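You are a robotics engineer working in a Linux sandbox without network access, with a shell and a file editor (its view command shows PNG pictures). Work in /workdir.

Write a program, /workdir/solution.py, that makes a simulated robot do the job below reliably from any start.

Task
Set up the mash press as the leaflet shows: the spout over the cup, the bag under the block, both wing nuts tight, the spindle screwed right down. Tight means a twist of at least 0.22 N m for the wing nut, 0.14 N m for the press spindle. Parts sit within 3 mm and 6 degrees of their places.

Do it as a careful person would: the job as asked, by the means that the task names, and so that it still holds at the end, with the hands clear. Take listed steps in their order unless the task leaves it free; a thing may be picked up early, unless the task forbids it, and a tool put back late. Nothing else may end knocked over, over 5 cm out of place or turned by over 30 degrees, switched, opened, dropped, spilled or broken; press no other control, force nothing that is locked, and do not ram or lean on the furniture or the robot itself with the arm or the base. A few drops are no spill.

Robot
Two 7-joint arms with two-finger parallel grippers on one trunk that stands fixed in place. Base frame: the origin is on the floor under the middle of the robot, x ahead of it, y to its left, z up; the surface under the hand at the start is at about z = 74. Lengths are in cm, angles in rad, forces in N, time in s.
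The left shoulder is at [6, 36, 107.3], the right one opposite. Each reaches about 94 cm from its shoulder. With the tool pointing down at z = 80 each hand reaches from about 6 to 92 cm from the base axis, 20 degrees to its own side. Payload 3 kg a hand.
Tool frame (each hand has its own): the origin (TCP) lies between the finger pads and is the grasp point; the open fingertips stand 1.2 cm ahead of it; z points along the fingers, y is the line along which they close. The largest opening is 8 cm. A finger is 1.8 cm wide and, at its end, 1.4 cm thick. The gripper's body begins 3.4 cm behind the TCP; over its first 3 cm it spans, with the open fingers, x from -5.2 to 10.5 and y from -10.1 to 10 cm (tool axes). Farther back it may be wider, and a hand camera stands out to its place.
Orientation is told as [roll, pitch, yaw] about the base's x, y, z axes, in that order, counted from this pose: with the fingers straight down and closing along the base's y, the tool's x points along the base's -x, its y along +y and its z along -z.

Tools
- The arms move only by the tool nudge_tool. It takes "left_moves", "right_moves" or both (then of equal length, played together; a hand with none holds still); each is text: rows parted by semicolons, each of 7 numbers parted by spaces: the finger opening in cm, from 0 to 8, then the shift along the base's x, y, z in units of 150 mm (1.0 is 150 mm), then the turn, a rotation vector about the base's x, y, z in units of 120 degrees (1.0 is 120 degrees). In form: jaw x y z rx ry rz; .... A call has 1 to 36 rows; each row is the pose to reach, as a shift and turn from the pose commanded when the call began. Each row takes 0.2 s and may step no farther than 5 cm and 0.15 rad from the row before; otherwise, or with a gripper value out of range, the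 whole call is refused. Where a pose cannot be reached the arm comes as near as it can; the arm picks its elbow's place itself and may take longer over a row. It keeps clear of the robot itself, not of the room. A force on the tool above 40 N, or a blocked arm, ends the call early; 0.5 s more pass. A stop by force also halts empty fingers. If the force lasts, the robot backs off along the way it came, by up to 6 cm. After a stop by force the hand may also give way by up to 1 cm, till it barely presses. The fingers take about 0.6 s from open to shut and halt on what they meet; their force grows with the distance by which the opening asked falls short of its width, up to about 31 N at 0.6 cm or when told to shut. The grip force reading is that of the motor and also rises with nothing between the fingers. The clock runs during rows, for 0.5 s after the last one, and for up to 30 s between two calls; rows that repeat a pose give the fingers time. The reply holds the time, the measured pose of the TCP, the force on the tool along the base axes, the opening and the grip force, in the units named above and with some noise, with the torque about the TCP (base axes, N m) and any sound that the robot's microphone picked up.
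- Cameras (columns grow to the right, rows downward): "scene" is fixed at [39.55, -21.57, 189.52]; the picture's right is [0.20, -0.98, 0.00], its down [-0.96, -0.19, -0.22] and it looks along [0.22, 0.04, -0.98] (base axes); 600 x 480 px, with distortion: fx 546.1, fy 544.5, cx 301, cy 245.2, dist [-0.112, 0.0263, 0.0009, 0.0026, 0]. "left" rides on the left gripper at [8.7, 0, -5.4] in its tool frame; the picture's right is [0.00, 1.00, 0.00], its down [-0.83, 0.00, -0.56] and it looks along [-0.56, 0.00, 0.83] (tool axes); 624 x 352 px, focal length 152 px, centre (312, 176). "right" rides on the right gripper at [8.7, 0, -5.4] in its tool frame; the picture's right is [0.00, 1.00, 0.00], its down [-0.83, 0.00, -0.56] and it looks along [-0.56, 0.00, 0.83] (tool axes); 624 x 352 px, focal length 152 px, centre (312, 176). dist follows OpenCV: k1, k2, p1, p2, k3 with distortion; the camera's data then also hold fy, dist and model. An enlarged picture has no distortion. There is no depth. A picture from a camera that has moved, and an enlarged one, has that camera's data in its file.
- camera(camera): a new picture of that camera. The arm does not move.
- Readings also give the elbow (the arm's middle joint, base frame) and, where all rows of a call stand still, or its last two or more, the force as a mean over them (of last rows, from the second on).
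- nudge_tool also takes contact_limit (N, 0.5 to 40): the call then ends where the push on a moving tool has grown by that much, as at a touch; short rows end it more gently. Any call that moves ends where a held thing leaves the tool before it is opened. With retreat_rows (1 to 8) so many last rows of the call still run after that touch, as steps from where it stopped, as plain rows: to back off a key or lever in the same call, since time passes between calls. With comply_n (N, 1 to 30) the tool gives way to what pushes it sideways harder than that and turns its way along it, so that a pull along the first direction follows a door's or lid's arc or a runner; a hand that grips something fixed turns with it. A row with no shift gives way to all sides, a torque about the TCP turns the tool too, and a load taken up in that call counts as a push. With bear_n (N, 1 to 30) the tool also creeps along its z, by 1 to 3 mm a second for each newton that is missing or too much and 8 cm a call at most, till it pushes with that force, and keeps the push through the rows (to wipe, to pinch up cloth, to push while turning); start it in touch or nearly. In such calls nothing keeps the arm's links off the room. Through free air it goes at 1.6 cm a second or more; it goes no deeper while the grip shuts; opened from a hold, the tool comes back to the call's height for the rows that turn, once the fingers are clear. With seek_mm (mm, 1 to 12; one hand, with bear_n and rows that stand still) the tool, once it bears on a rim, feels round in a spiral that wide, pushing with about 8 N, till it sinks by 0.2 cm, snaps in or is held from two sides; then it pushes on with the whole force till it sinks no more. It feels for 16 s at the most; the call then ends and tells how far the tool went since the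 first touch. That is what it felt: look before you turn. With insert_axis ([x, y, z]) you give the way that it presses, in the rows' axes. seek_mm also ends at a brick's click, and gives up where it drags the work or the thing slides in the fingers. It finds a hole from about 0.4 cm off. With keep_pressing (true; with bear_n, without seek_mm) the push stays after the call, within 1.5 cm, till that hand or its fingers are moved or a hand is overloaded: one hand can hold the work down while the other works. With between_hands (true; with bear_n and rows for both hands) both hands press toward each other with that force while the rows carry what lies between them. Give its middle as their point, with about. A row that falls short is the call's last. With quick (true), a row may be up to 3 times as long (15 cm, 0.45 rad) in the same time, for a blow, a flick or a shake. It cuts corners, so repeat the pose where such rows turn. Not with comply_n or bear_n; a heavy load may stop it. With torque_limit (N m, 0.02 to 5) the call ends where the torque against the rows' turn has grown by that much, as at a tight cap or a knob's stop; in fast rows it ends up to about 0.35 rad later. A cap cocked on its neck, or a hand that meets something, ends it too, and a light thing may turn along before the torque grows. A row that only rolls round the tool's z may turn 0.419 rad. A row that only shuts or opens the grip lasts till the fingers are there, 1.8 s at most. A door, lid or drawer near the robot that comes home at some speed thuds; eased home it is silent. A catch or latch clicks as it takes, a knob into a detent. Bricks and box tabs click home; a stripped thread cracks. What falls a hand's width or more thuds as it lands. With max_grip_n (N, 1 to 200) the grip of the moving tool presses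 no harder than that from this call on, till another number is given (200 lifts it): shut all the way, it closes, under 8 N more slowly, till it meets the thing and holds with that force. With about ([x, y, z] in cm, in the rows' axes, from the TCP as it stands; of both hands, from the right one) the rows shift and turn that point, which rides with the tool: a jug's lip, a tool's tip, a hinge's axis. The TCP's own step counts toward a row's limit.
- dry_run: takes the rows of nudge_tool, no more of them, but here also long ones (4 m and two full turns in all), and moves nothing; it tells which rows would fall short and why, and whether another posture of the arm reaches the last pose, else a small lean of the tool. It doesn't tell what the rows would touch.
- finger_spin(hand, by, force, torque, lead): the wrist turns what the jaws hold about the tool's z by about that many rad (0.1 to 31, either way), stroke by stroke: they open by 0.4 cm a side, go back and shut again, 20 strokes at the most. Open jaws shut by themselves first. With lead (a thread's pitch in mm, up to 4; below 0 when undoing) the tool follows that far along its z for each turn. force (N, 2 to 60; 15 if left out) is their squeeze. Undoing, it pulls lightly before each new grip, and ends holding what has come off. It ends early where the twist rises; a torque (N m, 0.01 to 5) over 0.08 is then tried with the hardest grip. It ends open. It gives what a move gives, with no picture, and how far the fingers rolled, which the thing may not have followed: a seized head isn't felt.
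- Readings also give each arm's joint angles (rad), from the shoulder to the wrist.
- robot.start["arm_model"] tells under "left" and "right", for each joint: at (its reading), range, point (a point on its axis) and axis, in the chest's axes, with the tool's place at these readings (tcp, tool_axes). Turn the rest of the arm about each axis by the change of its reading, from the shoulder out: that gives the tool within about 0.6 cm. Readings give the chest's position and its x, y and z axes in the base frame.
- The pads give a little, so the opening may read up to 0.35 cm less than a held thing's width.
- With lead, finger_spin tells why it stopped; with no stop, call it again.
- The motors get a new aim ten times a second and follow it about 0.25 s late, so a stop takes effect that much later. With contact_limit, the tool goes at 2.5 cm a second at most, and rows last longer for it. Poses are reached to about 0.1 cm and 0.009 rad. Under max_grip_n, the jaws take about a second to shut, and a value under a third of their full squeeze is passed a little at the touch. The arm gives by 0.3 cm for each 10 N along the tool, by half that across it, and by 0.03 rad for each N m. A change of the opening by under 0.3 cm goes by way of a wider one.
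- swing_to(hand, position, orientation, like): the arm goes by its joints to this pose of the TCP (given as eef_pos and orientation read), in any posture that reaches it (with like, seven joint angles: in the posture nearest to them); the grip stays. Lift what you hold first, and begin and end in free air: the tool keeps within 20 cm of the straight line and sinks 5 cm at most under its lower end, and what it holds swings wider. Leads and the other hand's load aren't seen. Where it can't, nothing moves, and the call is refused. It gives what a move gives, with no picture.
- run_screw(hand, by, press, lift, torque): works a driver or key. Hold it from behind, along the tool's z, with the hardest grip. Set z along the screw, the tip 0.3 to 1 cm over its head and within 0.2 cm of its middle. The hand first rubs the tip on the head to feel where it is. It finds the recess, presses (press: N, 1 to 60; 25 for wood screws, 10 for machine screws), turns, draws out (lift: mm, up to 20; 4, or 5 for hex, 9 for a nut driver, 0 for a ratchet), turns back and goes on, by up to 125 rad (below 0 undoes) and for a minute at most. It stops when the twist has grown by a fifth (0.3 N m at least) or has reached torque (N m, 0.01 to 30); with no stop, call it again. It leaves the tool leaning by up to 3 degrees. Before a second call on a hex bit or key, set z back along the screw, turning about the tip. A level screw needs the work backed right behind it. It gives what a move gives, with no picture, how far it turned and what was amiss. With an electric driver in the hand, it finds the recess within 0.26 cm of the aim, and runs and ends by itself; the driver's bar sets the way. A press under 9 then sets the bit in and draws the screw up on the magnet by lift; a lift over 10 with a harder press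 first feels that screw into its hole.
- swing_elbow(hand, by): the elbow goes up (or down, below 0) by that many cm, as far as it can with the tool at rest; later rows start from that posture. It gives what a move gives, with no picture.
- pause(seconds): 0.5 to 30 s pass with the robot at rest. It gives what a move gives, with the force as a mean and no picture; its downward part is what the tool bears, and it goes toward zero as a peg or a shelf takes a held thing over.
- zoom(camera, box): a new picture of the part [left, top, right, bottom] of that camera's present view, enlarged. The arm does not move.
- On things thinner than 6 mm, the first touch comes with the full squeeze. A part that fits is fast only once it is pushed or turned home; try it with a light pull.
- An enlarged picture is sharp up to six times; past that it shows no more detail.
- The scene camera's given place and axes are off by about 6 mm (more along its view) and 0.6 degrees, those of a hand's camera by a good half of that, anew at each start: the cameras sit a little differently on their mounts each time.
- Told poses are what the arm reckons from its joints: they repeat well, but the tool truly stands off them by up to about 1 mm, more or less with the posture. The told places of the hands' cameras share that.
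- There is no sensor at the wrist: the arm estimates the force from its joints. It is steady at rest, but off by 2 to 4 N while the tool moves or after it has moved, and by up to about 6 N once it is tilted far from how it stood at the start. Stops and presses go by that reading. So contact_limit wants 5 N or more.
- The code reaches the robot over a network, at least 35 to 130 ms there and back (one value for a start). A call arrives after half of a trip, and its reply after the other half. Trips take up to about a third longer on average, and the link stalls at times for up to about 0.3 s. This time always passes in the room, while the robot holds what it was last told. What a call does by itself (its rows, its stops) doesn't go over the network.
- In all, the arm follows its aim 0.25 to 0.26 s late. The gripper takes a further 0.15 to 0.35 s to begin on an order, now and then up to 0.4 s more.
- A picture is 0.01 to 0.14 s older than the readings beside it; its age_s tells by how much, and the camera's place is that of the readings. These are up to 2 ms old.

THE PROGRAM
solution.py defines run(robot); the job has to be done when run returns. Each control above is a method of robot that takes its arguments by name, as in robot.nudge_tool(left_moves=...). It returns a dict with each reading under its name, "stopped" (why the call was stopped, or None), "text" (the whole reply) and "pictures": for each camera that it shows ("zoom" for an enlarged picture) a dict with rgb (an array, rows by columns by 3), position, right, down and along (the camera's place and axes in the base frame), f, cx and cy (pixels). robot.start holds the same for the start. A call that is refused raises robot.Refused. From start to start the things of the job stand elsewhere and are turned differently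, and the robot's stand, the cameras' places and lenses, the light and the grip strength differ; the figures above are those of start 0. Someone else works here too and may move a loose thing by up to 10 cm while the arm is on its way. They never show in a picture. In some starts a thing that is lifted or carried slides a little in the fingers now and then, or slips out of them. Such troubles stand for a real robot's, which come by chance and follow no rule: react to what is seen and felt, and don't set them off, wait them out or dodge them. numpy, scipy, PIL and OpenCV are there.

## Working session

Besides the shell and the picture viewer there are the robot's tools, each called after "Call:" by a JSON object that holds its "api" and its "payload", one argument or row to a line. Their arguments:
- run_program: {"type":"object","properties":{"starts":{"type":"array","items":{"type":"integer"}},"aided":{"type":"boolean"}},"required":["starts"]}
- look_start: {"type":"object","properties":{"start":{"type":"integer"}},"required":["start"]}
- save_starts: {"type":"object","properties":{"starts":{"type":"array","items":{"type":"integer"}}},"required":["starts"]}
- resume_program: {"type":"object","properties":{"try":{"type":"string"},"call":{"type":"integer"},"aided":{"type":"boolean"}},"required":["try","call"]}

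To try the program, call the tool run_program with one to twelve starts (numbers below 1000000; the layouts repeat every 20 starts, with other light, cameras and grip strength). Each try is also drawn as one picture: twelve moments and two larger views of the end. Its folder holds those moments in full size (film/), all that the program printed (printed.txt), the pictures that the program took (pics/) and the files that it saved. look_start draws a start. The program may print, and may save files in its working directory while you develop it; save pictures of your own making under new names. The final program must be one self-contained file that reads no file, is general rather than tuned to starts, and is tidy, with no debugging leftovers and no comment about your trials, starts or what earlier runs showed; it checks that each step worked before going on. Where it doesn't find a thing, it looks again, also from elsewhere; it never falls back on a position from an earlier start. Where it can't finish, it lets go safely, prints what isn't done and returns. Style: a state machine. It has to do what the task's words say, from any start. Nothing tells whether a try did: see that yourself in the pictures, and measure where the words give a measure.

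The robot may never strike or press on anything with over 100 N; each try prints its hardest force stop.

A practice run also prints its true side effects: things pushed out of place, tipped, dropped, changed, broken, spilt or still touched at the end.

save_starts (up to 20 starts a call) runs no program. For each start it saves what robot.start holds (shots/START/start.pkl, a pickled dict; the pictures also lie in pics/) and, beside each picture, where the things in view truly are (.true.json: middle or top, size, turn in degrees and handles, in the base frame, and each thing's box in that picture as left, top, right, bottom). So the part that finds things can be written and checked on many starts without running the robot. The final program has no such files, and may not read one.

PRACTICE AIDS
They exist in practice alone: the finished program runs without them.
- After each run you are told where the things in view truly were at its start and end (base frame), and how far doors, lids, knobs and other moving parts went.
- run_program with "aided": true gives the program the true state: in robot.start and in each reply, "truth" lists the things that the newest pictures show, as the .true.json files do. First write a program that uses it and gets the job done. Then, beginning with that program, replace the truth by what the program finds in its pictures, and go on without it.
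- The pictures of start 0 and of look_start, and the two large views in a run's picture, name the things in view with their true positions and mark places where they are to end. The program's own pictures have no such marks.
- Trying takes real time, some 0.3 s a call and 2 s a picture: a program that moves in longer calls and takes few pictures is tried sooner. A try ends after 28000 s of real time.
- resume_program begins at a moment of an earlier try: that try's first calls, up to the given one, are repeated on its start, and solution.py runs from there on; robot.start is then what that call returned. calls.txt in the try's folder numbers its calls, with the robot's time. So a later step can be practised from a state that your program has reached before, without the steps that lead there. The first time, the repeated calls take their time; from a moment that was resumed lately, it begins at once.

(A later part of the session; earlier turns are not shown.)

```bash
cd /workdir; cat src/00_head.py src/10_geometry.py src/20_shapes.py src/25_things.py src/30_view.py
```

```text
"""Sets up the mash press: cup, pan, barrel, bag, block, beam, two wing nuts, spindle.

The hand cameras find the parts by colour and outline. The right hand builds the press; a part
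that it cannot take directly is first set down nearer by either hand. Lengths are in cm, angles
in rad, forces in N, torques in N m. Poses are 4 x 4 matrices in the base frame.
"""
from dataclasses import dataclass, field, replace
from enum import Enum
from itertools import product

import cv2
import numpy as np
from scipy import ndimage
from scipy.spatial import cKDTree
from scipy.spatial.transform import Rotation

TABLE = 74.0
PI = np.pi
UP = np.array([0.0, 0.0, 1.0])


# ------------------------------------------------------------------------------------ geometry

def pose(x=0.0, y=0.0, z=0.0, turn=(0.0, 0.0, 0.0)):
    """A pose from a place and a rotation vector."""
    matrix = np.eye(4)
    matrix[:3, :3] = cv2.Rodrigues(np.array(turn, float))[0]
    matrix[:3, 3] = x, y, z
    return matrix


def yawed(yaw, x=0.0, y=0.0, z=0.0):
    return pose(x, y, z, (0.0, 0.0, yaw))


def inverse(matrix):
    return np.linalg.inv(matrix)


def carry(matrix, points):
    return np.asarray(points) @ matrix[:3, :3].T + matrix[:3, 3]


def unit(vectors):
    return vectors / (np.linalg.norm(vectors, axis=-1, keepdims=True) + 1e-9)


def cross(a, b):
    return np.array([a[1] * b[2] - a[2] * b[1], a[2] * b[0] - a[0] * b[2], a[0] * b[1] - a[1] * b[0]])


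def wrap(angle, period=2 * PI):
    return (angle + period / 2) % period - period / 2


def yaw_of(matrix):
    return np.arctan2(matrix[1, 0], matrix[0, 0])


def tilt_of(matrix):
    return np.arccos(np.clip(matrix[2, 2], -1, 1))


FINGERS_DOWN = np.diag([-1.0, 1.0, -1.0, 1.0])


def stance_at(x, y, z, yaw=0.0, pitch=0.0):
    """A stance is a tool pose as (x, y, z, yaw, lean about x, lean about y).

    Its yaw is not wrapped, as the wrist is not. A pitch leans it about the line of closing.
    """
    return np.array([x, y, z, yaw, -pitch * np.sin(yaw), pitch * np.cos(yaw)])


def tool_pose(stance):
    return pose(*stance[:3], (*stance[4:], 0.0)) @ yawed(stance[3]) @ FINGERS_DOWN


def stance_of(tool, near_yaw):
    """The stance of a tool pose, with the yaw that lies nearest to near_yaw."""
    turned = tool @ FINGERS_DOWN
    yaw = np.arctan2(turned[1, 0] - turned[0, 1], turned[0, 0] + turned[1, 1])
    lean = unit(np.array([-turned[1, 2], turned[0, 2]])) * tilt_of(turned)
    return np.array([*tool[:3, 3], near_yaw + wrap(yaw - near_yaw), *lean])


def lean_of(stance):
    return np.hypot(*stance[4:])


def between(stances, step, turn):
    """Stances along straight lines through the given ones, at most step and turn apart."""
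    rows = []
    for start, goal in zip(stances, stances[1:]):
        change = goal - start
        count = max(np.linalg.norm(change[:3]) / step, (abs(change[3]) + lean_of(change)) / turn, 1)
        rows += [start + change * share for share in spaced(0, 1, 1 / count)[1:]]
    return rows


def shifted(stance, x=0.0, y=0.0, z=0.0, yaw=0.0):
    return stance + (x, y, z, yaw, 0.0, 0.0)


def spaced(low, high, step):
    return np.linspace(low, high, max(2, int(np.ceil(abs(high - low) / step - 1e-6)) + 1))


def centred(low, high, step):
    """Middles of equal pieces of a stretch, none longer than step."""
    ends = spaced(low, high, step)
    return (ends[1:] + ends[:-1]) / 2


# -------------------------------------------------------------------------------------- shapes

SKIN = 0.004


class Prism:
    """A convex polygon, its corners counter-clockwise, drawn out along the z of its frame."""

    def __init__(self, corners, zs, colour=None, frame=np.eye(4)):
        corners = np.array(corners, float)
        middle = (corners.min(axis=0) + corners.max(axis=0)) / 2
        self.frame = frame @ pose(*middle, np.mean(zs))
        self.corners = corners - middle
        self.half = np.r_[self.corners.max(axis=0), np.ptp(zs) / 2]
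        self.sides = np.roll(corners, -1, axis=0) - corners
        outward = unit(self.sides)[:, ::-1] * (1, -1)
        self.normals = np.vstack([np.c_[outward, np.zeros(len(corners))], UP, -UP])
        self.offsets = np.r_[(outward * self.corners).sum(axis=1), self.half[2], self.half[2]]
        self.colour = colour

    def distance(self, points):
        return (self.normals @ points.T - self.offsets[:, None]).max(axis=0)

    def blocks(self, starts, ways):
        """Which of the stretches from starts to starts + ways pass through it."""
        rates = self.normals @ ways.T + 1e-9
        shares = (self.offsets[:, None] - SKIN - self.normals @ starts.T) / rates
        return (np.where(rates < 0, shares, 0).max(axis=0).clip(min=0)
                < np.where(rates > 0, shares, 1).min(axis=0).clip(max=1))

    def outline(self, eye, step):
        """Points on the edges, and the directions in which the edges run."""
        rise = 2 * self.half[2] * UP
        for corner, side in zip(self.corners, self.sides):
            low, side = np.r_[corner, -self.half[2]], np.r_[side, 0.0]
            for start, way in ((low, side), (low + rise, side), (low, rise)):
                shares = centred(0, 1, step / np.linalg.norm(way))
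                yield start + shares[:, None] * way, np.tile(way, (len(shares), 1))

    def skin(self, step):
        xs, ys, zs = (centred(-half, half, step) for half in self.half)
        ends = np.array(list(product(xs, ys, (-self.half[2], self.half[2]))))
        yield ends[self.distance(ends) < SKIN]
        for corner, side in zip(self.corners, self.sides):
            shares = centred(0, 1, step / np.linalg.norm(side))
            yield np.array([[*(corner + share * side), z] for share, z in product(shares, zs)])


def box(xs, ys, zs, colour=None):
    (x0, x1), (y0, y1) = xs, ys
    return Prism([(x0, y0), (x1, y0), (x1, y1), (x0, y1)], zs, colour)


class Tube:
    """A cylinder or cone along the z of its frame; hollow if it has a wall."""

    def __init__(self, radii, zs, colour=None, frame=np.eye(4), wall=None):
        self.frame = frame @ pose(z=np.mean(zs))
        self.radii = np.resize(radii, 2).astype(float)
        self.half = np.array([self.radii.max(), self.radii.max(), np.ptp(zs) / 2])
        self.slope = (self.radii[1] - self.radii[0]) / np.ptp(zs)
        self.colour, self.wall = colour, wall

    def radius(self, z):
        return np.interp(z, (-self.half[2], self.half[2]), self.radii)

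    def distance(self, points):
        radial = np.hypot(points[:, 0], points[:, 1]) - self.radius(points[:, 2])
        if self.wall:
            radial = np.abs(radial + self.wall / 2) - self.wall / 2
        return np.maximum(radial, np.abs(points[:, 2]) - self.half[2])

    def passage(self, starts, ways, inset):
        """Where the stretches enter and leave the endless cone, taken thinner by inset."""
        radius = self.radii.mean() - inset + self.slope * starts[:, 2]
        growth = self.slope * ways[:, 2]
        a = np.maximum(ways[:, 0] ** 2 + ways[:, 1] ** 2 - growth ** 2, 1e-6)
        b = starts[:, 0] * ways[:, 0] + starts[:, 1] * ways[:, 1] - radius * growth
        c = starts[:, 0] ** 2 + starts[:, 1] ** 2 - radius ** 2
        root = np.sqrt(np.maximum(b * b - a * c, 0))
        return (-b - root) / a, (-b + root) / a

    def blocks(self, starts, ways):
        rates = ways[:, 2] + 1e-9
        middle, spread = -starts[:, 2] / rates, (self.half[2] - SKIN) / np.abs(rates)
        enter, leave = self.passage(starts, ways, SKIN)
        first = np.maximum(middle - spread, enter).clip(min=0)
        last = np.minimum(middle + spread, leave).clip(max=1)
        if not self.wall:
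            return first < last
        enter, leave = self.passage(starts, ways, self.wall - SKIN)
        return (first < last) & ((first < enter) | (last > leave))

    @staticmethod
    def circle(radius, z, step):
        angles = centred(0, 2 * PI, min(step / radius, 0.7))
        cos, sin = np.cos(angles), np.sin(angles)
        return np.c_[radius * cos, radius * sin, z + 0 * cos], np.c_[-sin, cos, 0 * cos]

    def outline(self, eye, step):
        low, high = -self.half[2], self.half[2]
        for z, inset in product((low, high), {0, self.wall or 0}):
            yield self.circle(self.radius(z) - inset, z, step)
        cosine = (self.radii.mean() + self.slope * eye[2]) / np.hypot(*eye[:2])
        if abs(cosine) < 1:
            zs = centred(low, high, step)
            for angle in np.arctan2(eye[1], eye[0]) + np.arccos(cosine) * np.array([-1, 1]):
                out = np.array([np.cos(angle), np.sin(angle), 0.0])
                yield (self.radius(zs)[:, None] * out + zs[:, None] * UP,
                       np.tile(self.slope * out + UP, (len(zs), 1)))

    def skin(self, step):
        low, high = -self.half[2], self.half[2]
        for z, inset in product(centred(low, high, step), {0, self.wall or 0}):
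            yield self.circle(self.radius(z) - inset, z, step)[0]
        for z in (low, high):
            for inset in centred(0, self.wall or self.radius(z), step):
                yield self.circle(self.radius(z) - inset, z, step)[0]


def placed(pieces, place=np.eye(4)):
    """Solids: pieces with the frames that they have where their thing stands."""
    return [(piece, place @ piece.frame) for piece in pieces]


def distance(solids, points):
    """Signed distance of the points from the nearest solid; a little short off its corners."""
    flat = points.reshape(-1, 3)
    nearest = np.full(len(flat), 99.0)
    for piece, frame in solids:
        nearest = np.minimum(nearest, piece.distance((flat - frame[:3, 3]) @ frame[:3, :3]))
    return nearest.reshape(points.shape[:-1])


def hidden(solids, points, eye):
    """Which points the solids hide from the eye."""
    blocked = np.zeros(len(points), bool)
    for piece, frame in solids:
        starts = (points - frame[:3, 3]) @ frame[:3, :3]
        blocked |= piece.blocks(starts, (eye - points) @ frame[:3, :3])
    return blocked


def outline(solids, eye, step):
    """Points on the edges and contours of the solids, and the directions in which these run."""
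    points, ways = [], []
    for piece, frame in solids:
        for run, along in piece.outline((eye - frame[:3, 3]) @ frame[:3, :3], step):
            points.append(carry(frame, run))
            ways.append(unit(along) @ frame[:3, :3].T)
    return np.concatenate(points), np.concatenate(ways)


def skin(pieces, step):
    """Points on a thing's surface, with the colour of each."""
    runs = [(carry(piece.frame, run), piece.colour) for piece in pieces for run in piece.skin(step)]
    points = np.concatenate([run for run, _ in runs])
    colours = np.concatenate([[colour] * len(run) for run, colour in runs])
    outer = distance(placed(pieces), points) > -SKIN
    return points[outer], colours[outer]


# -------------------------------------------------------------------------------------- things
# Each thing has its origin at the middle of its foot and stands as it does in the finished
# press, whose cup lies towards -x and whose posts stand along y.

BED = 4.5
SHOULDER = 16.0
STUD_TIP = 19.55
POST = 7.8
RING = -10.0

PRESS = [
    box((-6.4, 6.4), (-10.0, 10.0), (0.6, BED), "walnut"),
    box((-6.4, 6.4), (-12.1, 12.1), (0.0, 0.6), "walnut"),
    box((-13.5, -6.4), (-3.9, 3.9), (0.0, 0.6), "walnut"),
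    Tube(2.7, (0.6, 1.1), None, pose(RING), wall=0.45),
    *[Tube(0.35, (BED, 5.2), None, pose(x, y)) for x, y in product((-4.2, 4.2), repeat=2)],
    *[Tube(0.8, (BED, SHOULDER), None, pose(y=y)) for y in (-POST, POST)],
    *[Tube(0.4, (SHOULDER, STUD_TIP), None, pose(y=y)) for y in (-POST, POST)],
]
CUP = [Tube((2.1, 2.4), (0.0, 3.6), "blue", wall=0.2), Tube(2.0, (0.0, 0.25), "blue")]
PAN = [
    Tube(5.5, (0.0, 1.75), "white", wall=0.45),
    Tube(5.5, (1.75, 2.0), "navy", wall=0.45),
    Tube(5.1, (0.0, 0.3), "white"),
    Tube(2.86, (0.3, 1.0), "white"),
    Tube(0.55, (5.4, 8.9), "white", pose(z=0.83, turn=(0, -PI / 2, 0))),
]
BARREL = [Tube(3.5, (0.0, 6.6), "steel", wall=0.3)]
BAG = [Tube((2.35, 2.85), (0.0, 0.9), "cream"), Tube(2.85, (0.9, 3.9), "cream"),
       Tube((2.85, 2.55), (3.9, 5.1), "cream")]
BLOCK = [Tube(3.1, (0.0, 2.2), "pine"), Tube(1.4, (2.2, 3.6), "brass")]
BEAM = [
    box((-1.8, 1.8), (-9.8, 9.8), (0.0, 2.0), "pine"),
    Tube(1.5, (2.0, 2.8), "brass", wall=0.8),
    *[Tube(0.45, (2.0, 2.01), None, pose(y=y)) for y in (-POST, POST)],
]
WING = [(0.75, 0.2), (1.35, 0.45), (2.1, 1.7), (1.95, 2.35), (1.35, 2.35), (0.75, 1.2)]
NUT = [
    Tube(0.95, (0.0, 1.2), "brass", wall=0.5),
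    *[Prism(WING, (-0.18, 0.18), "brass", yawed(yaw) @ pose(turn=(PI / 2, 0, 0))) for yaw in (0, PI)],
]
SPINDLE = [Tube(0.5, (0.1, 3.2), "steel"), Tube(0.58, (3.2, 8.42), "steel"),
           Tube(2.37, (8.42, 9.98), "red")]

LEAFLET = [Prism([(0.0, 0.0), (15.2, 0.0), (15.2, 26.4)], (-21.0, 21.0), "paper",
                 pose(turn=(PI / 2, 0, 0)))]
HOLDER = [box((-3.5, 3.5), (-3.5, 3.5), (0.0, 3.6), "pine")]
STONES = [[Tube(5.2, (0.0, 2.6), colour, wall=2.2), Tube(1.1, (0.0, 5.0))]
          for colour in ("chalk", "clay")]


def gripper(opening):
    """The hand in its tool frame: two fingers of three pieces each, then its body and camera."""
    finger = (0.0, 1.4, (-0.5, 1.2)), (0.2, 2.1, (-1.6, -0.5)), (0.8, 2.6, (-3.4, -1.6))
    return [
        *[box((-0.9, 0.9), sorted(side * (opening / 2 + y) for y in (inner, outer)), zs)
          for side, (inner, outer, zs) in product((-1, 1), finger)],
        box((-2.2, 2.2), (-10.2, 10.2), (-6.0, -3.4)),
        box((-3.2, 3.2), (-10.2, 10.2), (-10.4, -6.0)),
        box((-5.2, -2.9), (-1.6, 1.6), (-8.2, -3.8)),
        box((3.2, 9.0), (-1.3, 1.3), (-10.4, -7.0)),
        box((7.0, 10.9), (-1.3, 1.3), (-8.1, -4.5)),
    ]


@dataclass(eq=False)
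class Hold:
    """A way to grip a thing: the pads close along the x of this frame, at its origin."""
    frame: np.ndarray
    width: float
    opening: float
    force: float = 200.0
    seats: bool = True          # whether the thing can go to its seat in this hold
    skews: tuple = (0.0,)       # turns of the fingers that the thing follows as they shut
    back: float = 0.0           # how far the pads stay short of the origin
    floor: float = 0.0          # the height above the table that the fingertips stay over
    risk: float = 0.0

    def __post_init__(self):
        self.gripper = gripper(self.opening)


def all_round(height, *figures, **options):
    return [Hold(yawed(yaw, z=height), *figures, **options) for yaw in np.arange(12) * PI / 12]


# How far a thing may shift along and turn about x, y and z while its outline is fitted.
FIXED = (0.0, 0.0, 0.0, 0.0, 0.0, 0.0)
SLIDING = (3.0, 3.0, 0.0, 0.0, 0.0, 0.0)
ON_TABLE = (3.0, 3.0, 0.0, 0.0, 0.0, 1.0)


@dataclass
class Kind:
    """A kind of thing: its shape, what it is found by and how it is held."""
    pieces: list
    mark: object                # a piece whose colour stands out
    period: float = 0.0         # the turn about its z within which it is looked for; 0 if round
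< truncated lines 375-425 >
...(2.0, 2.4)]],
        (pose(z=0.63, turn=(np.radians(80), 0, 0)),)),
}


# -------------------------------------------------------------------------------------- vision

# Redness, yellowness and lightness against the table's grey: usual values and their spread.
COLOURS = {
    "blue": ((-0.65, -0.40, -0.5), (0.30, 0.16, 0.9)),
    "navy": ((-0.05, -0.22, -0.2), (0.07, 0.09, 0.6)),
    "red": ((0.90, 0.03, -0.5), (0.28, 0.12, 0.9)),
    "brass": ((0.26, 0.90, -0.3), (0.12, 0.30, 0.9)),
    "pine": ((0.20, 0.33, -0.1), (0.06, 0.09, 0.7)),
    "walnut": ((0.30, 0.17, -0.5), (0.10, 0.08, 0.6)),
    "cream": ((0.05, 0.14, 0.1), (0.04, 0.045, 0.45)),
    "white": ((0.01, 0.02, 0.35), (0.05, 0.06, 0.35)),
    "steel": ((0.00, -0.01, -0.5), (0.05, 0.06, 0.6)),
    "dark": ((0.00, -0.01, -1.3), (0.07, 0.07, 0.45)),
    "paper": ((0.01, 0.005, 0.42), (0.04, 0.04, 0.14)),
    "chalk": ((0.04, 0.075, 0.38), (0.035, 0.04, 0.17)),
    "clay": ((0.20, 0.18, -0.1), (0.05, 0.05, 0.5)),
}


def sample(image, pixels):
    """Values of an image between its pixels; 0 outside."""
    flat = pixels.reshape(-1, 2).astype(np.float32).clip(-1e4, 1e4)
    padded = np.resize(flat, (len(flat) // 1024 + 1, 1024, 2))
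    values = cv2.remap(image, padded, None, cv2.INTER_LINEAR).reshape(-1, *image.shape[2:])
    return values[:len(flat)].reshape(*pixels.shape[:-1], *image.shape[2:])


class View:
    """One picture of a hand camera."""

    def __init__(self, picture, hand):
        self.hand, self.tool = hand, hand.tool
        self.fingers = placed(gripper(hand.width)[:7], self.tool)
        self.rgb = picture["rgb"].astype(np.float32)
        self.focal = picture["f"]
        self.centre = np.array([picture["cx"], picture["cy"]]) - 0.5
        axes = np.array([picture[name] for name in ("right", "down", "along")]).T
        self.told = pose(*picture["position"], Rotation.from_matrix(axes).as_rotvec())
        self.cache = {}

    @property
    def camera(self):
        return self.told @ self.hand.mount

    def project(self, points, camera=None):
        camera = self.camera if camera is None else camera
        local = (points - camera[:3, 3]) @ camera[:3, :3]
        return self.centre + self.focal * local[..., :2] / np.maximum(local[..., 2:], 0.01)

    def scale(self, point):
        """Pixels for each cm at that point."""
        return self.focal / max((point - self.camera[:3, 3]) @ self.camera[:3, 2], 1.0)

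    def sees(self, points, screens=()):
        pixels = self.project(points)
        inside = np.all((pixels > 3) & (pixels < np.array(self.rgb.shape[1::-1]) - 4), axis=-1)
        inside[inside] = ~hidden([*screens, *self.fingers], points[inside], self.camera[:3, 3])
        return inside

    def likeness(self, colour):
        """How well each pixel fits the colour, from 0 to 1."""
        if "tones" not in self.cache:
            logs = np.log(cv2.GaussianBlur(self.rgb, (0, 0), 0.8) / self.hand.white + 0.05)
            tones = logs @ np.array([[1, 0, 1 / 3], [-1, 1, 1 / 3], [0, -1, 1 / 3]])
            self.cache["tones"] = np.minimum(tones, (9.0, 9.0, 0.45))
        if colour not in self.cache:
            usual, spread = COLOURS[colour]
            misfit = (((self.cache["tones"] - usual) / spread) ** 2).sum(axis=-1)
            self.cache[colour] = np.exp(-(misfit / 4) ** 2).astype(np.float32)
        return self.cache[colour]

    def contrast(self, pixels, normals, blur):
        """How strongly the picture changes across, and not along, lines with these normals."""
        blur = round(blur * 2) / 2
        if blur not in self.cache:
            smooth = cv2.GaussianBlur(self.rgb, (0, 0), blur * 0.9)
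            level = cv2.GaussianBlur(self.rgb.mean(axis=2), (0, 0), 5 * blur) + 25
            dy, dx = np.array(np.gradient(smooth, axis=(0, 1))) * (blur / level)[..., None]
            self.cache[blur] = np.dstack([(dx * dx - dy * dy).mean(2), (2 * dx * dy).mean(2)])
        tensor = sample(self.cache[blur], pixels)
        x, y = normals[..., 0], normals[..., 1]
        return np.sqrt(np.maximum(tensor[..., 0] * (x * x - y * y) + tensor[..., 1] * 2 * x * y, 0))


def sureness(contrast):
    return contrast ** 2 / (contrast ** 2 + 0.025 ** 2)


class Trace:
    """The outline that a thing would have in a view, and the edges found near it."""

    def __init__(self, view, kind, place, screens):
        self.view = view
        solids = placed(kind.pieces, place)
        self.scale = view.scale((place @ kind.mark.frame)[:3, 3])
        self.blur = max(1.0, 0.035 * self.scale)
        points, ways = outline(solids, view.camera[:3, 3], kind.size / 28)
        seen = view.sees(points, [*solids, *screens])
        points, ways = points[seen], ways[seen]
        self.points = carry(inverse(place), points)
        self.pixels = view.project(points)
        self.normals = unit(view.project(points + 0.01 * ways) - self.pixels)[:, ::-1] * (1, -1)

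    def agreement(self, shifts=np.zeros((1, 2)), blur=1.0):
        """The share of the outline that lies on edges, for each shift of it in the picture."""
        pixels = self.pixels + shifts[:, None]
        return sureness(self.view.contrast(pixels, self.normals, blur * self.blur)).mean(axis=1)

    def slide(self, slack):
        """Shifts the whole outline by up to slack cm to where it fits best."""
        for blur in (2.0, 1.0):
            run = spaced(-slack * self.scale, slack * self.scale, blur * self.blur)
            shifts = np.array(list(product(run, run)))
            self.pixels = self.pixels + shifts[np.argmax(self.agreement(shifts, blur))]
            slack = 2.5 * self.blur / self.scale

    def snap(self, reach):
        """Moves each point to the clearest edge within reach cm across the outline."""
        reach = max(reach * self.scale, 1.8 * self.blur)
        run = spaced(-reach, reach, self.blur / 2)
        pixels = self.pixels[:, None] + run[:, None] * self.normals[:, None]
        profile = self.view.contrast(pixels, self.normals[:, None], self.blur)
        before, middle, after = profile[:, :-2], profile[:, 1:-1], profile[:, 2:]
        merit = np.where((middle >= before) & (middle > after), middle, 0)
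        best = np.argmax(merit * np.exp(-(run[1:-1] / reach) ** 2), axis=1)[:, None]
        before, middle, after, merit = (np.take_along_axis(values, best, 1)[:, 0]
                                        for values in (before, middle, after, merit))
        between = (after - before) / np.maximum(4 * middle - 2 * before - 2 * after, 1e-9)
        across = run[1:-1][best[:, 0]] + between.clip(-0.5, 0.5) * (run[1] - run[0])
        self.pixels = self.pixels + across[:, None] * self.normals
        self.weights = sureness(merit)

    def misfit(self, place, mount):
        pixels = self.view.project(carry(place, self.points), self.view.told @ mount)
        return ((pixels - self.pixels) * self.normals).sum(axis=1) / self.blur


def traces(views, kind, place, screens):
    found = [Trace(view, kind, place, screens) for view in views]
    return [trace for trace in found if len(trace.points) >= 12]


def refine(views, kind, start, screens=(), slack=0.5, play=ON_TABLE, frame=None, mount_of=None):
    """Fits a thing's outline to the pictures and returns its pose.

    play tells how far it may shift along and turn about the axes of frame. With mount_of, the
    seat of that hand's camera is fitted along with it.
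    """
    frame = pose(*start[:3, 3]) if frame is None else frame
    spread = np.r_[play, np.array([0.4, 0.4, 0.4, 0.008, 0.008, 0.008]) * bool(mount_of)]
    free = np.flatnonzero(spread)
    values = np.zeros(12)
    if mount_of:
        values[6:] = *mount_of.mount[:3, 3], *cv2.Rodrigues(mount_of.mount[:3, :3])[0][:, 0]
    held = inverse(frame) @ start

    def place_at(values):
        return frame @ pose(*values[:3], values[3:6]) @ held

    def misfits(values):
        place, mount = place_at(values), pose(*values[6:9], values[9:])
        return np.concatenate([
            trace.misfit(place, mount if trace.view.hand is mount_of else trace.view.hand.mount)
            for trace in found])

    for reach in (0.3, 0.2, 0.1, 0.1):
        found = traces(views, kind, place_at(values), screens)
        if not found:
            break
        for trace in found:
            if slack:
                trace.slide(slack)
            trace.snap(reach)
        slack = 0
        trust = np.concatenate([trace.weights * 60 / (len(trace.points) + 40) for trace in found])
        for softness in (3.0, 1.5, 0.7):
            misfit = misfits(values)
            slopes = np.array([(misfits(values + 1e-4 * np.eye(12)[k]) - misfit) / 1e-4 for k in free])
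            weighted = slopes * trust / (1 + (misfit / (softness + 3 * np.median(abs(misfit)))) ** 2)
            prior = 1 / spread[free] ** 2
            values[free] -= np.linalg.solve(weighted @ slopes.T + np.diag(prior),
                                            weighted @ misfit + prior * values[free])
        if mount_of:
            mount_of.mount = pose(*values[6:9], values[9:])
    return place_at(values)


def colour_match(views, kind, place, screens=()):
    """The share of a thing's visible surface that has its colours, each colour counting alike."""
    points = carry(place, kind.skin)
    solids = [*placed(kind.pieces, place), *screens]
    shares = {colour: [] for colour in kind.colours if colour}
    for view in views:
        seen, pixels = view.sees(points, solids), view.project(points)
        for colour, values in shares.items():
            values.extend(sample(view.likeness(colour), pixels[seen & (kind.colours == colour)]))
    return np.mean([np.mean(values) for values in shares.values() if values] or [0.0])


def spill(views, kind, place, screens):
    """How much of a thing's marking colour shows just outside its outline."""
    points, values = carry(place, kind.halo), [0.0]
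    for view in views:
        eye = view.camera[:3, 3]
        beside = ~hidden(placed(kind.marked, place), eye + 4 * (points - eye), eye)
        pixels = view.project(points[beside & view.sees(points, screens)])
        values.extend(sample(view.likeness(kind.mark.colour), pixels))
    return np.mean(values)


def edge_match(views, kind, place, screens, slack=0.0):
    """The share of a thing's outline that lies on edges, if it may be off by slack cm."""
    shares, counts = [0.0], [1]
    for trace in traces(views, kind, place, screens):
        run = np.unique(np.linspace(-slack, slack, 5)) * trace.scale
        shares.append(trace.agreement(np.array(list(product(run, run)))).max())
        counts.append(len(trace.points))
    return np.average(shares, weights=counts)


def belief(views, kind, place, screens=()):
    """How well a thing at this place explains the pictures, from 0 to 1."""
    scene = views, kind, place, screens
    return np.sqrt(edge_match(*scene) * colour_match(*scene)) * (1 - spill(*scene))


CELL = 0.4
GRID = np.stack(np.meshgrid(np.arange(28, 102, CELL), np.arange(-104, 44, CELL), indexing="ij"), -1)


def from_above(views, colour, height, screens=()):
    """For each view: how the colour lies in the plane at that height; NaN where it is unseen."""
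    points = np.dstack([GRID, np.full(GRID.shape[:2], TABLE + height)]).reshape(-1, 3)
    maps = []
    for view in views:
        values = sample(view.likeness(colour), view.project(points))
        maps.append(np.where(view.sees(points), values, np.nan).reshape(GRID.shape[:2]))
    taken = distance(screens, points).reshape(GRID.shape[:2]) < 0.3
    return np.where(taken, np.nan, maps)


def turns(kind, rest):
    """The poses that a thing can have when it rests so with its mark over the origin."""
    middle = (rest @ kind.mark.frame)[:3, 3]
    period = kind.period if tilt_of(rest) < 0.1 else 2 * PI
    yaws = centred(-period / 2, period / 2, min(0.2, 1.2 / kind.size)) if period else [0.0]
    return [yawed(yaw) @ pose(*-middle[:2]) @ rest for yaw in yaws]


def guesses(views, kind, rest, screens):
    """Lists of poses, one for each spot where the kind's mark shows on the table."""
    height = (rest @ kind.mark.frame)[2, 3]
    maps = from_above(views, kind.mark.colour, height, screens)
    shown = (np.nansum(maps, axis=0) + 0.03) / (np.isfinite(maps).sum(axis=0) + 0.3)
    count = int(np.linalg.norm(kind.mark.half) / CELL) + 5
    run = np.arange(-count, count + 1) * CELL
    patch = np.stack(np.meshgrid(run, run, [height], indexing="ij"), -1)[:, :, 0]
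    places, merits = turns(kind, rest), []
    for place in places:
        gap = distance(placed([kind.mark], place), patch)
        inside, around = gap < 0.1, (gap < 1.7) & (distance(placed(kind.marked, place), patch) > 0.7)
        kernel = inside / inside.sum() - 0.7 * around / around.sum()
        merits.append(cv2.filter2D(shown, -1, kernel, borderType=cv2.BORDER_CONSTANT))
    merits = np.array(merits)
    best = merits.max(axis=0)
    peaks = (best == ndimage.maximum_filter(best, 9)) & (best > max(0.08, 0.3 * best.max()))
    lists = []
    for i, j in sorted(np.argwhere(peaks), key=lambda cell: -best[tuple(cell)]):
        taken = [solid for earlier in lists for solid in placed([kind.mark], earlier[0])]
        if len(lists) < 8 and distance(taken, np.r_[GRID[i, j], TABLE + height]) > 1.5:
            lists.append([pose(*GRID[i, j], TABLE) @ places[k] for k in np.argsort(-merits[:, i, j])
                          if merits[k, i, j] > 0.8 * best[i, j]])
    return lists


def search(views, kind, screens=(), rests=None):
    """Where such a thing may lie on the table: (belief, pose) pairs, the best first."""
    results = []
    for rest in kind.rests if rests is None else rests:
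        for places in guesses(views, kind, rest, screens):
            spot = (places[0] @ kind.mark.frame)[:3, 3]
            near = sorted((view for view in views if view.sees(spot[None], screens)[0]),
                          key=lambda view: -view.scale(spot))[:4]
            if colour_match(near, kind, places[0], screens) < 0.15:
                continue
            for slack in (0.45, 0.0):
                place = max(places, key=lambda place: edge_match(near[:3], kind, place, (), slack)
                            * (colour_match(near[:3], kind, place) + 0.3))
                place = refine(near, kind, place, screens, slack * (1 + 0.1 * kind.size))
                shift = pose(*(place @ kind.mark.frame)[:2, 3] - (places[0] @ kind.mark.frame)[:2, 3])
                places = [place] + [shift @ other for other in places]
            results.append((belief(near, kind, place, screens), place))
    return sorted(results, key=lambda result: -result[0])


def table_grey(views):
    """The colour in which a hand's camera shows the table."""
    points = np.array(list(product(range(40, 82), range(-50, 20), [TABLE])))
    return np.median(np.concatenate(
        [sample(view.rgb, view.project(points[view.sees(points)])) for view in views]), axis=0)
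```

```bash
cd /workdir; cat src/40_arm.py src/50_scene.py
```

```text
# ---------------------------------------------------------------------------------------- arms

UPPER_ARM, FOREARM, FOREARM_KINK = 32.66, 39.28, 0.211
WRIST_BACK, WRIST_ASIDE, WRIST_MIDDLE = 20.7, 8.8, 0.785
GIRTHS = np.array([4.6, 4.8, 4.8, 5.2, 5.3, 5.2, 5.0, 5.8, 6.5])


class Link:
    """The robot and its newest readings."""

    def __init__(self, robot):
        self.robot, self.reply = robot, robot.start

    def call(self, control, **arguments):
        self.reply = getattr(self.robot, control)(**arguments)
        return self.reply


class Hand:
    """One arm with its gripper and camera."""

    def __init__(self, link, side):
        self.link, self.side = link, side
        self.sign = 1 if side == "right" else -1
        start = link.robot.start
        self.shoulder = np.add(start["arm_model"][side]["point"][0], start["chest position"])
        self.jaw = min(8.0, self.width)
        self.mount = np.eye(4)
        self.white = None
        self.lens = View(start["pictures"][side], self)

    def reading(self, name):
        return np.array(self.link.reply[f"{self.side}_{name}"], float)

    @property
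    def width(self):
        return float(self.reading("gripper_width"))

    @property
    def tool(self):
        turn = Rotation.from_euler("xyz", self.reading("orientation")).as_rotvec()
        return pose(*self.reading("eef_pos"), turn) @ FINGERS_DOWN

    @property
    def stance(self):
        tool = self.tool
        return stance_of(tool, self.bearing(tool) - self.sign * self.reading("joint angles")[6])

    def bearing(self, tool):
        return np.arctan2(*(tool[:3, 3] - self.shoulder)[1::-1])

    def stance_for(self, tool):
        """The stance of a tool pose whose yaw lies well within the wrist's range."""
        return stance_of(tool, self.bearing(tool) + WRIST_MIDDLE * self.sign)

    def posture(self, stance):
        """With the elbow up: the joints' ease (below 0: out of range), and the middles of GIRTHS."""
        tool = tool_pose(stance)
        fingers = tool[:3, 2]
        back = tool[:3, 3] - WRIST_BACK * fingers
        hinge = unit(cross(UP, back - self.shoulder))
        for _ in range(4):
            outward = unit(cross(fingers, hinge))
            wrist = back - WRIST_ASIDE * outward
            reach = np.linalg.norm(wrist - self.shoulder)
            ahead = (wrist - self.shoulder) / reach
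            left = unit(cross(UP, ahead))
            cosine = (FOREARM ** 2 + reach ** 2 - UPPER_ARM ** 2) / (2 * FOREARM * reach)
            dip = np.arccos(min(cosine, 1.0)) + FOREARM_KINK
            forearm = np.cos(dip) * ahead - np.sin(dip) * cross(ahead, left)
            normal = cross(forearm, fingers)
            hinge = unit(0.3 * hinge + 0.7 * unit(normal * np.sign(normal @ left) + 0.02 * left))
        twist = np.arccos(min(hinge @ left, 1.0))
        bend = np.arctan2(normal @ hinge, forearm @ fingers)
        roll = stance[3] - self.bearing(tool)
        roll += wrap(np.arctan2(-tool[:3, 0] @ hinge, -tool[:3, 0] @ outward) - roll)
        ease = min((UPPER_ARM + FOREARM - reach) / 6, (reach - 23) / 8, bend + 0.4, 1.1 - twist,
                   2.75 - abs(roll - WRIST_MIDDLE * self.sign))
        links = [wrist - length * forearm + aside * hinge
                 for length, aside in ((0, 0), (0, 4), (0, 8), (8, 7), (16, 4), (24, 0))]
        return ease, np.array([back + 6 * fingers, back, (back + wrist) / 2, *links])

    def play(self, stances, jaws=None, **options):
        """Sends the stances as rows, in as many calls as it takes; tells why it stopped early."""
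        jaws = jaws or [self.jaw] * len(stances)
        for first in range(0, len(stances), 36):
            start, rows = self.tool, []
            for stance, jaw in zip(stances[first:first + 36], jaws[first:first + 36]):
                goal = tool_pose(stance)
                turn = Rotation.from_matrix(goal[:3, :3] @ start[:3, :3].T).as_rotvec()
                row = [jaw, *(goal - start)[:3, 3] / 15.0, *turn / np.radians(120)]
                rows.append(" ".join(f"{value:.5f}" for value in row))
                self.jaw = jaw
            reply = self.link.call("nudge_tool", **{f"{self.side}_moves": ";".join(rows)}, **options)
            if reply["stopped"]:
                return reply["stopped"]
        return None

    def move(self, *stances, step=4.0, **options):
        """Goes through the stances in straight lines."""
        return self.play(between([self.stance, *stances], step, 0.13) + [stances[-1]], **options)

    def is_at(self, stance, within=0.3):
        error = self.stance - stance
        return np.linalg.norm(error[:3]) < within and np.abs(error[3:]).max() < 0.04

    def set_jaw(self, jaw, **options):
        self.play([self.stance], [jaw], **options)

    def holds(self, hold):
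        return abs(self.width - hold.width) < 0.55

    def roll(self, turn, rise=0.0, **options):
        """Turns the upright tool about its own axis."""
        shares = spaced(0, 1, 0.35 / abs(turn))[1:]
        return self.play([shifted(self.stance, z=rise * share, yaw=turn * share) for share in shares], **options)

    def twist(self):
        """The torque with which a gripped screw resists tightening, as a mean of readings at rest."""
        readings = [self.reading("ft_torque")[2]]
        while len(readings) < 4 and np.mean(readings) > 0.3:
            self.link.call("pause", seconds=0.5)
            readings.append(self.reading("ft_torque")[2])
        return np.mean(readings)

    def look(self, points=None):
        """A picture, enlarged so that it just holds the points; without points, a wide one."""
        size = np.array(self.lens.rgb.shape[1::-1])
        middle, share = size * (0.5, 0.3125), 0.625
        if points is not None:
            pixels = self.lens.project(carry(self.lens.tool @ inverse(self.tool), points)).clip(0, size)
            low, high = pixels.min(axis=0), pixels.max(axis=0)
            share = np.clip(((high - low + 24) / size).max(), 0.25, 1.0)
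            middle = ((low + high) / 2).clip(size * share / 2, size * (1 - share / 2))
        corners = np.rint([middle - size * share / 2, middle + size * share / 2])
        reply = self.link.robot.zoom(camera=self.side, box=[int(value) for value in corners.ravel()])
        return View(reply["pictures"]["zoom"], self)


# --------------------------------------------------------------------------------------- scene

SURE = 0.5


@dataclass
class Thread:
    """How a part is screwed down."""
    pitch: float
    torque: float               # the reading to stop at, well above what counts as tight
    hold: Hold


NUT_THREAD = Thread(0.125, 0.6, Hold(yawed(PI / 2, z=1.6), 1.8, 5.5))
SPINDLE_THREAD = Thread(0.3, 0.45, Hold(pose(z=9.5), 4.55, 6.2, 20))


@dataclass(eq=False)
class Thing:
    """Something on the table. A part of the press also has a seat, in the press's frame."""
    name: str
    seat: np.ndarray = None
    guide: "Thing" = None       # what it is centred on
    mouth: float = 0.0          # this far above its seat it enters its guide
    drop: float = 0.0           # this far above its seat it is let go
    thread: Thread = None
    place: np.ndarray = None
    tight: bool = False
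    done: bool = False
    setbacks: int = 0
    failures: list = field(default_factory=list)    # tool poses that came to nothing

    @property
    def kind(self):
        return KINDS[self.name]

    @property
    def keyed(self):
        """Whether it matters how it is turned in its seat."""
        return self.name in ("pan", "beam")

    @property
    def press_on(self):
        return 0.0 if self.name == "bag" else 0.3


class Scene:
    """All that is known to stand on the table."""

    def __init__(self):
        press = self.press = Thing("press", np.eye(4))
        barrel = Thing("barrel", pose(z=4.9), press, 0.6)
        beam = Thing("beam", pose(z=SHOULDER), press, 3.6)
        self.parts = [
            Thing("cup", pose(RING, z=0.6), press, 0.5),
            Thing("pan", pose(z=BED), press, 0.7),
            barrel,
            Thing("bag", pose(z=5.4), barrel, 6.1, 3.1),
            Thing("block", pose(z=10.6), barrel, 0.9),
            beam,
            *[Thing("nut", pose(y=y, z=18.0), press, 1.6, 0.7, NUT_THREAD) for y in (-POST, POST)],
            Thing("spindle", pose(z=14.2), beam, 4.6, 1.2, SPINDLE_THREAD),
        ]
        others = [Thing(name) for name in ("leaflet", "leaflet", "new stone", "old stone", "holder")]
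        self.things = [self.press, *others, *self.parts]

    def seat_of(self, part):
        """Where the part is to end: as in the leaflet, but centred on its guide as that stands."""
        nominal = self.press.place @ part.guide.seat
        return pose(*(part.guide.place - nominal)[:2, 3]) @ self.press.place @ part.seat

    def known(self, *but):
        return [thing for thing in self.things if thing not in but and thing.place is not None]

    def solids(self, *but):
        return [solid for thing in self.known(*but) for solid in placed(thing.kind.pieces, thing.place)]

    def cloud(self, *but):
        return np.concatenate([carry(thing.place, thing.kind.cloud) for thing in self.known(*but)])

    def find(self, thing, views):
        """Looks for the thing in the pictures, among all else that is known."""
        others = self.solids(thing)
        found = [place for merit, place in search(views, thing.kind, others) if merit > SURE
                 and np.mean(distance(others, carry(place, thing.kind.skin)) < 0.1) < 0.25]
        thing.place = found[0] if found else None
        return thing.place is not None

    def find_all(self, views):
        """Large things go first, as they explain what would pass for small ones."""
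        for thing in sorted(self.things, key=lambda thing: -thing.kind.size):
            if thing.place is None:
                self.find(thing, views)
```

```bash
cd /workdir; cat src/60_plan.py
```

```text
# ------------------------------------------------------------------------------------ planning

PITCHES = 0.15 * np.arange(-5, 6)
FAR = 2.0
HOVER = 6.0
STAGING_COST = 1.0


def gap_to(pieces, tool, points):
    """How near the points come to pieces that ride with the tool; FAR at the most."""
    local = (points - tool[:3, 3]) @ tool[:3, :3]
    local = local[(local[:, 2] > -10.4 - FAR) & (np.abs(local[:, 1]) < 10.2 + FAR)
                  & (np.abs(local[:, 0] - 2.85) < 8.05 + FAR) & (local[:, 2] < 1.2 + FAR)]
    return distance(placed(pieces), local).min(initial=FAR)


def lowest(pieces, tool):
    """The height above the table of the lowest corner of boxes that ride with the tool."""
    return min(tool[2] @ piece.frame[:, 3] - np.abs(tool[2, :3]) @ piece.half for piece in pieces) - TABLE


@dataclass
class Plan:
    """One pick and place: to the thing's seat, or to a better spot on the table."""
    hand: Hand
    hold: Hold
    grasp: np.ndarray           # the stance in which the thing is gripped
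    held: np.ndarray            # the thing's pose in the tool frame once it is gripped
    cost: float
    release: np.ndarray = None  # the stance in which it is let go
    seats: bool = False


class Planner:
    """Chooses grasps and paths for one thing, keeping clear of all the others."""

    def __init__(self, scene, thing=None):
        self.scene, self.thing = scene, thing
        self.points = scene.cloud(thing)
        self.tree = cKDTree(self.points)

    def room(self, hand, stance, pieces, load=None):
        """The joints' ease and the clearance of arm, hand and load (points in the tool frame)."""
        ease, links = hand.posture(stance)
        tool = tool_pose(stance)
        if ease < 0.03 or lowest(pieces, tool) < 0.15:
            return -1.0, -1.0
        beside = np.minimum(self.tree.query(links, distance_upper_bound=12)[0], links[:, 2] - TABLE)
        gaps = [gap_to(pieces, tool, self.points), (beside - GIRTHS).min() / (1.5 + lean_of(stance))]
        if load is not None:
            gaps.append(self.tree.query(carry(tool, load), distance_upper_bound=FAR)[0].min())
        return ease, min(gaps)

    def cost(self, hand, stance, hold):
        """The risk of a stance with open fingers; endless where it is out of the question."""
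        ease, gap = self.room(hand, stance, hold.gripper)
        if gap < 0.12:
            return np.inf
        return (1.5 * max(0.5 - ease, 0) + 0.5 * max(1 / gap - 1 / 1.3, 0)
                + 0.02 * abs(stance[3] - hand.bearing(tool_pose(stance)) - 0.4 * hand.sign))

    def reaches(self, hands, place):
        """Ways to grip the thing at this place, not yet checked, the plainest first."""
        plans = []
        for hold in self.thing.kind.holds:
            frame = place @ hold.frame
            slope = np.arcsin(np.clip(frame[2, 0], -1, 1))
            for side, pitch in product((-1, 1), PITCHES if abs(slope) < 0.35 else ()):
                tool = (yawed(yaw_of(frame), *frame[:3, 3]) @ pose(turn=(0, -slope, 0))
                        @ pose(turn=(pitch, 0, 0)) @ yawed(side * PI / 2) @ FINGERS_DOWN @ pose(z=-hold.back))
                lift = max(hold.floor + 0.25 - lowest(hold.gripper[:6], tool), 0.0)
                tool[2, 3] += lift
                for skew in hold.skews if lift < 0.8 else ():
                    turned = yawed(skew, *frame[:2, 3]) @ pose(*-frame[:2, 3]) @ tool
                    failed = sum(np.linalg.norm((turned - other)[:3] * (8, 8, 8, 1)) < 4
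                                 for other in self.thing.failures)
                    cost = hold.risk + 0.8 * (abs(pitch) + abs(skew) + lift) + 0.6 * failed
                    plans += [Plan(hand, hold, hand.stance_for(turned), inverse(tool) @ place,
                                   cost + 0.3 * (hand.sign < 0)) for hand in hands]
        return sorted(plans, key=lambda plan: plan.cost)

    def grasp_cost(self, plan, place):
        """The cost of a plan with the risk of its grasp added."""
        own = carry(place, self.thing.kind.cloud)
        cost = self.cost(plan.hand, plan.grasp, plan.hold)
        if np.isinf(cost) or gap_to(plan.hold.gripper, tool_pose(plan.grasp), own) < 0.1:
            return np.inf
        if plan.hand.posture(shifted(plan.grasp, z=HOVER))[0] < 0:
            return np.inf
        return plan.cost + cost

    def best_release(self, plan, places):
        """The cost and the stance of the best way to put the held thing at one of these places."""
        options = [(np.inf, None)]
        for place in places:
            stance = plan.hand.stance_for(place @ inverse(plan.held))
            if lean_of(stance) < 0.85 and plan.hand.posture(shifted(stance, z=HOVER))[0] > 0:
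                options.append((self.cost(plan.hand, stance, plan.hold) + lean_of(stance), stance))
        return min(options, key=lambda option: option[0])

    def direct(self, hand, place, limit=np.inf):
        """The best plan that takes the thing from this place to its seat, if any is below limit."""
        seat = self.scene.seat_of(self.thing) @ pose(z=self.thing.drop)
        step = {"pan": 2 * PI, "beam": PI}.get(self.thing.name, PI / 16)
        seats = [seat @ yawed(yaw) for yaw in np.arange(0, 2 * PI, step)]
        best, known = None, {}
        for plan in self.reaches([hand], place):
            if plan.hold.seats and plan.cost < limit and (cost := self.grasp_cost(plan, place)) < limit:
                key = (plan.held[:3, 2:] if len(seats) > 2 else plan.held).round(2).tobytes()
                if key not in known:
                    known[key] = self.best_release(plan, seats)
                cost += known[key][0] + 4 * max(plan.held[0, 2] - 0.2, 0)   # its foot is to stay in view
                if cost < limit:
                    limit = cost
                    best = replace(plan, cost=limit, release=known[key][1], seats=True)
        return best

    def spots(self, start):
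        """Free spots on the table within easy reach of the right hand, the best first."""
        grid = np.array(list(product(range(44, 66, 2), range(-50, 14, 2))), float)
        free = cKDTree(self.points[:, :2]).query(grid)[0]
        merit = np.minimum(free, 13) - 0.06 * np.linalg.norm(grid - start, axis=1)
        merit -= 0.1 * np.abs(grid[:, 0] - 54)
        spots = []
        for spot in grid[np.argsort(-merit)]:
            if all(np.linalg.norm(spot - other) > 7 for other in spots):
                spots.append(spot)
        return spots[:5]

    def staged(self, plan, right):
        """The plan with a spot on the table added, from which the right hand can go on."""
        kind, place = self.thing.kind, tool_pose(plan.grasp) @ plan.held
        middle = carry(place, kind.cloud).mean(axis=0)
        best = None
        for spot in self.spots(middle[:2]):
            moved = [yawed(yaw, *spot) @ pose(*-middle[:2]) @ place for yaw in np.arange(12) * PI / 6]
            moved = [other for other in moved
                     if self.tree.query(carry(other, kind.cloud), distance_upper_bound=FAR)[0].min() > 1.5]
            for places in [[other] for other in moved] if kind.period else [moved]:
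                cost, release = self.best_release(plan, places)
                limit = (best.cost if best else 99.0) - plan.cost - cost
                onward = limit > 0 and self.direct(right, places[0], limit)
                if onward:
                    best = replace(plan, cost=plan.cost + cost + onward.cost, release=release)
            if best:
                return best
        return None

    def plan(self, hands):
        """The best next pick and place for the thing; None if there is none."""
        right, place = hands[0], self.thing.place
        direct = self.direct(right, place)
        if direct and direct.cost < STAGING_COST + 0.6:
            return direct
        grasps = []
        for plan in self.reaches(hands, place):
            if len(grasps) < 3 or plan.cost < grasps[2].cost:
                grasps = sorted([*grasps, replace(plan, cost=self.grasp_cost(plan, place))],
                                key=lambda plan: plan.cost)
        for plan in grasps[:3]:
            staged = np.isfinite(plan.cost) and self.staged(plan, right)
            if staged:
                return direct if direct and direct.cost < staged.cost + STAGING_COST else staged
        return direct

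    def path(self, hand, goal, held=None):
        """Stances that lead up, across and down to the goal, no higher than it takes."""
        start = hand.stance
        pieces = gripper(max(hand.jaw, hand.width))
        load = None if held is None else carry(held, self.thing.kind.skin)
        middle = np.r_[hand.shoulder[:2] + 56 * unit((start + goal)[:2] / 2 - hand.shoulder[:2]),
                       0.0, (start[3] + goal[3]) / 2, 0.0, 0.0]
        for stops, height in product(([start, goal], [start, middle, goal]), TABLE + np.arange(10, 39, 4)):
            ways = [np.r_[stop[:2], max(stop[2], height), stop[3:]] for stop in stops]
            if all(self.passable(hand, stance, pieces, load) for stance in between(ways, 2.0, 0.2)):
                return [*ways, goal]
        return None

    def passable(self, hand, stance, pieces, load):
        tool = tool_pose(stance)
        bottom = lowest(pieces, tool) if load is None else carry(tool, load)[:, 2].min() - TABLE
        return bottom > 7.0 and self.room(hand, stance, pieces, load)[1] > 1.5
```

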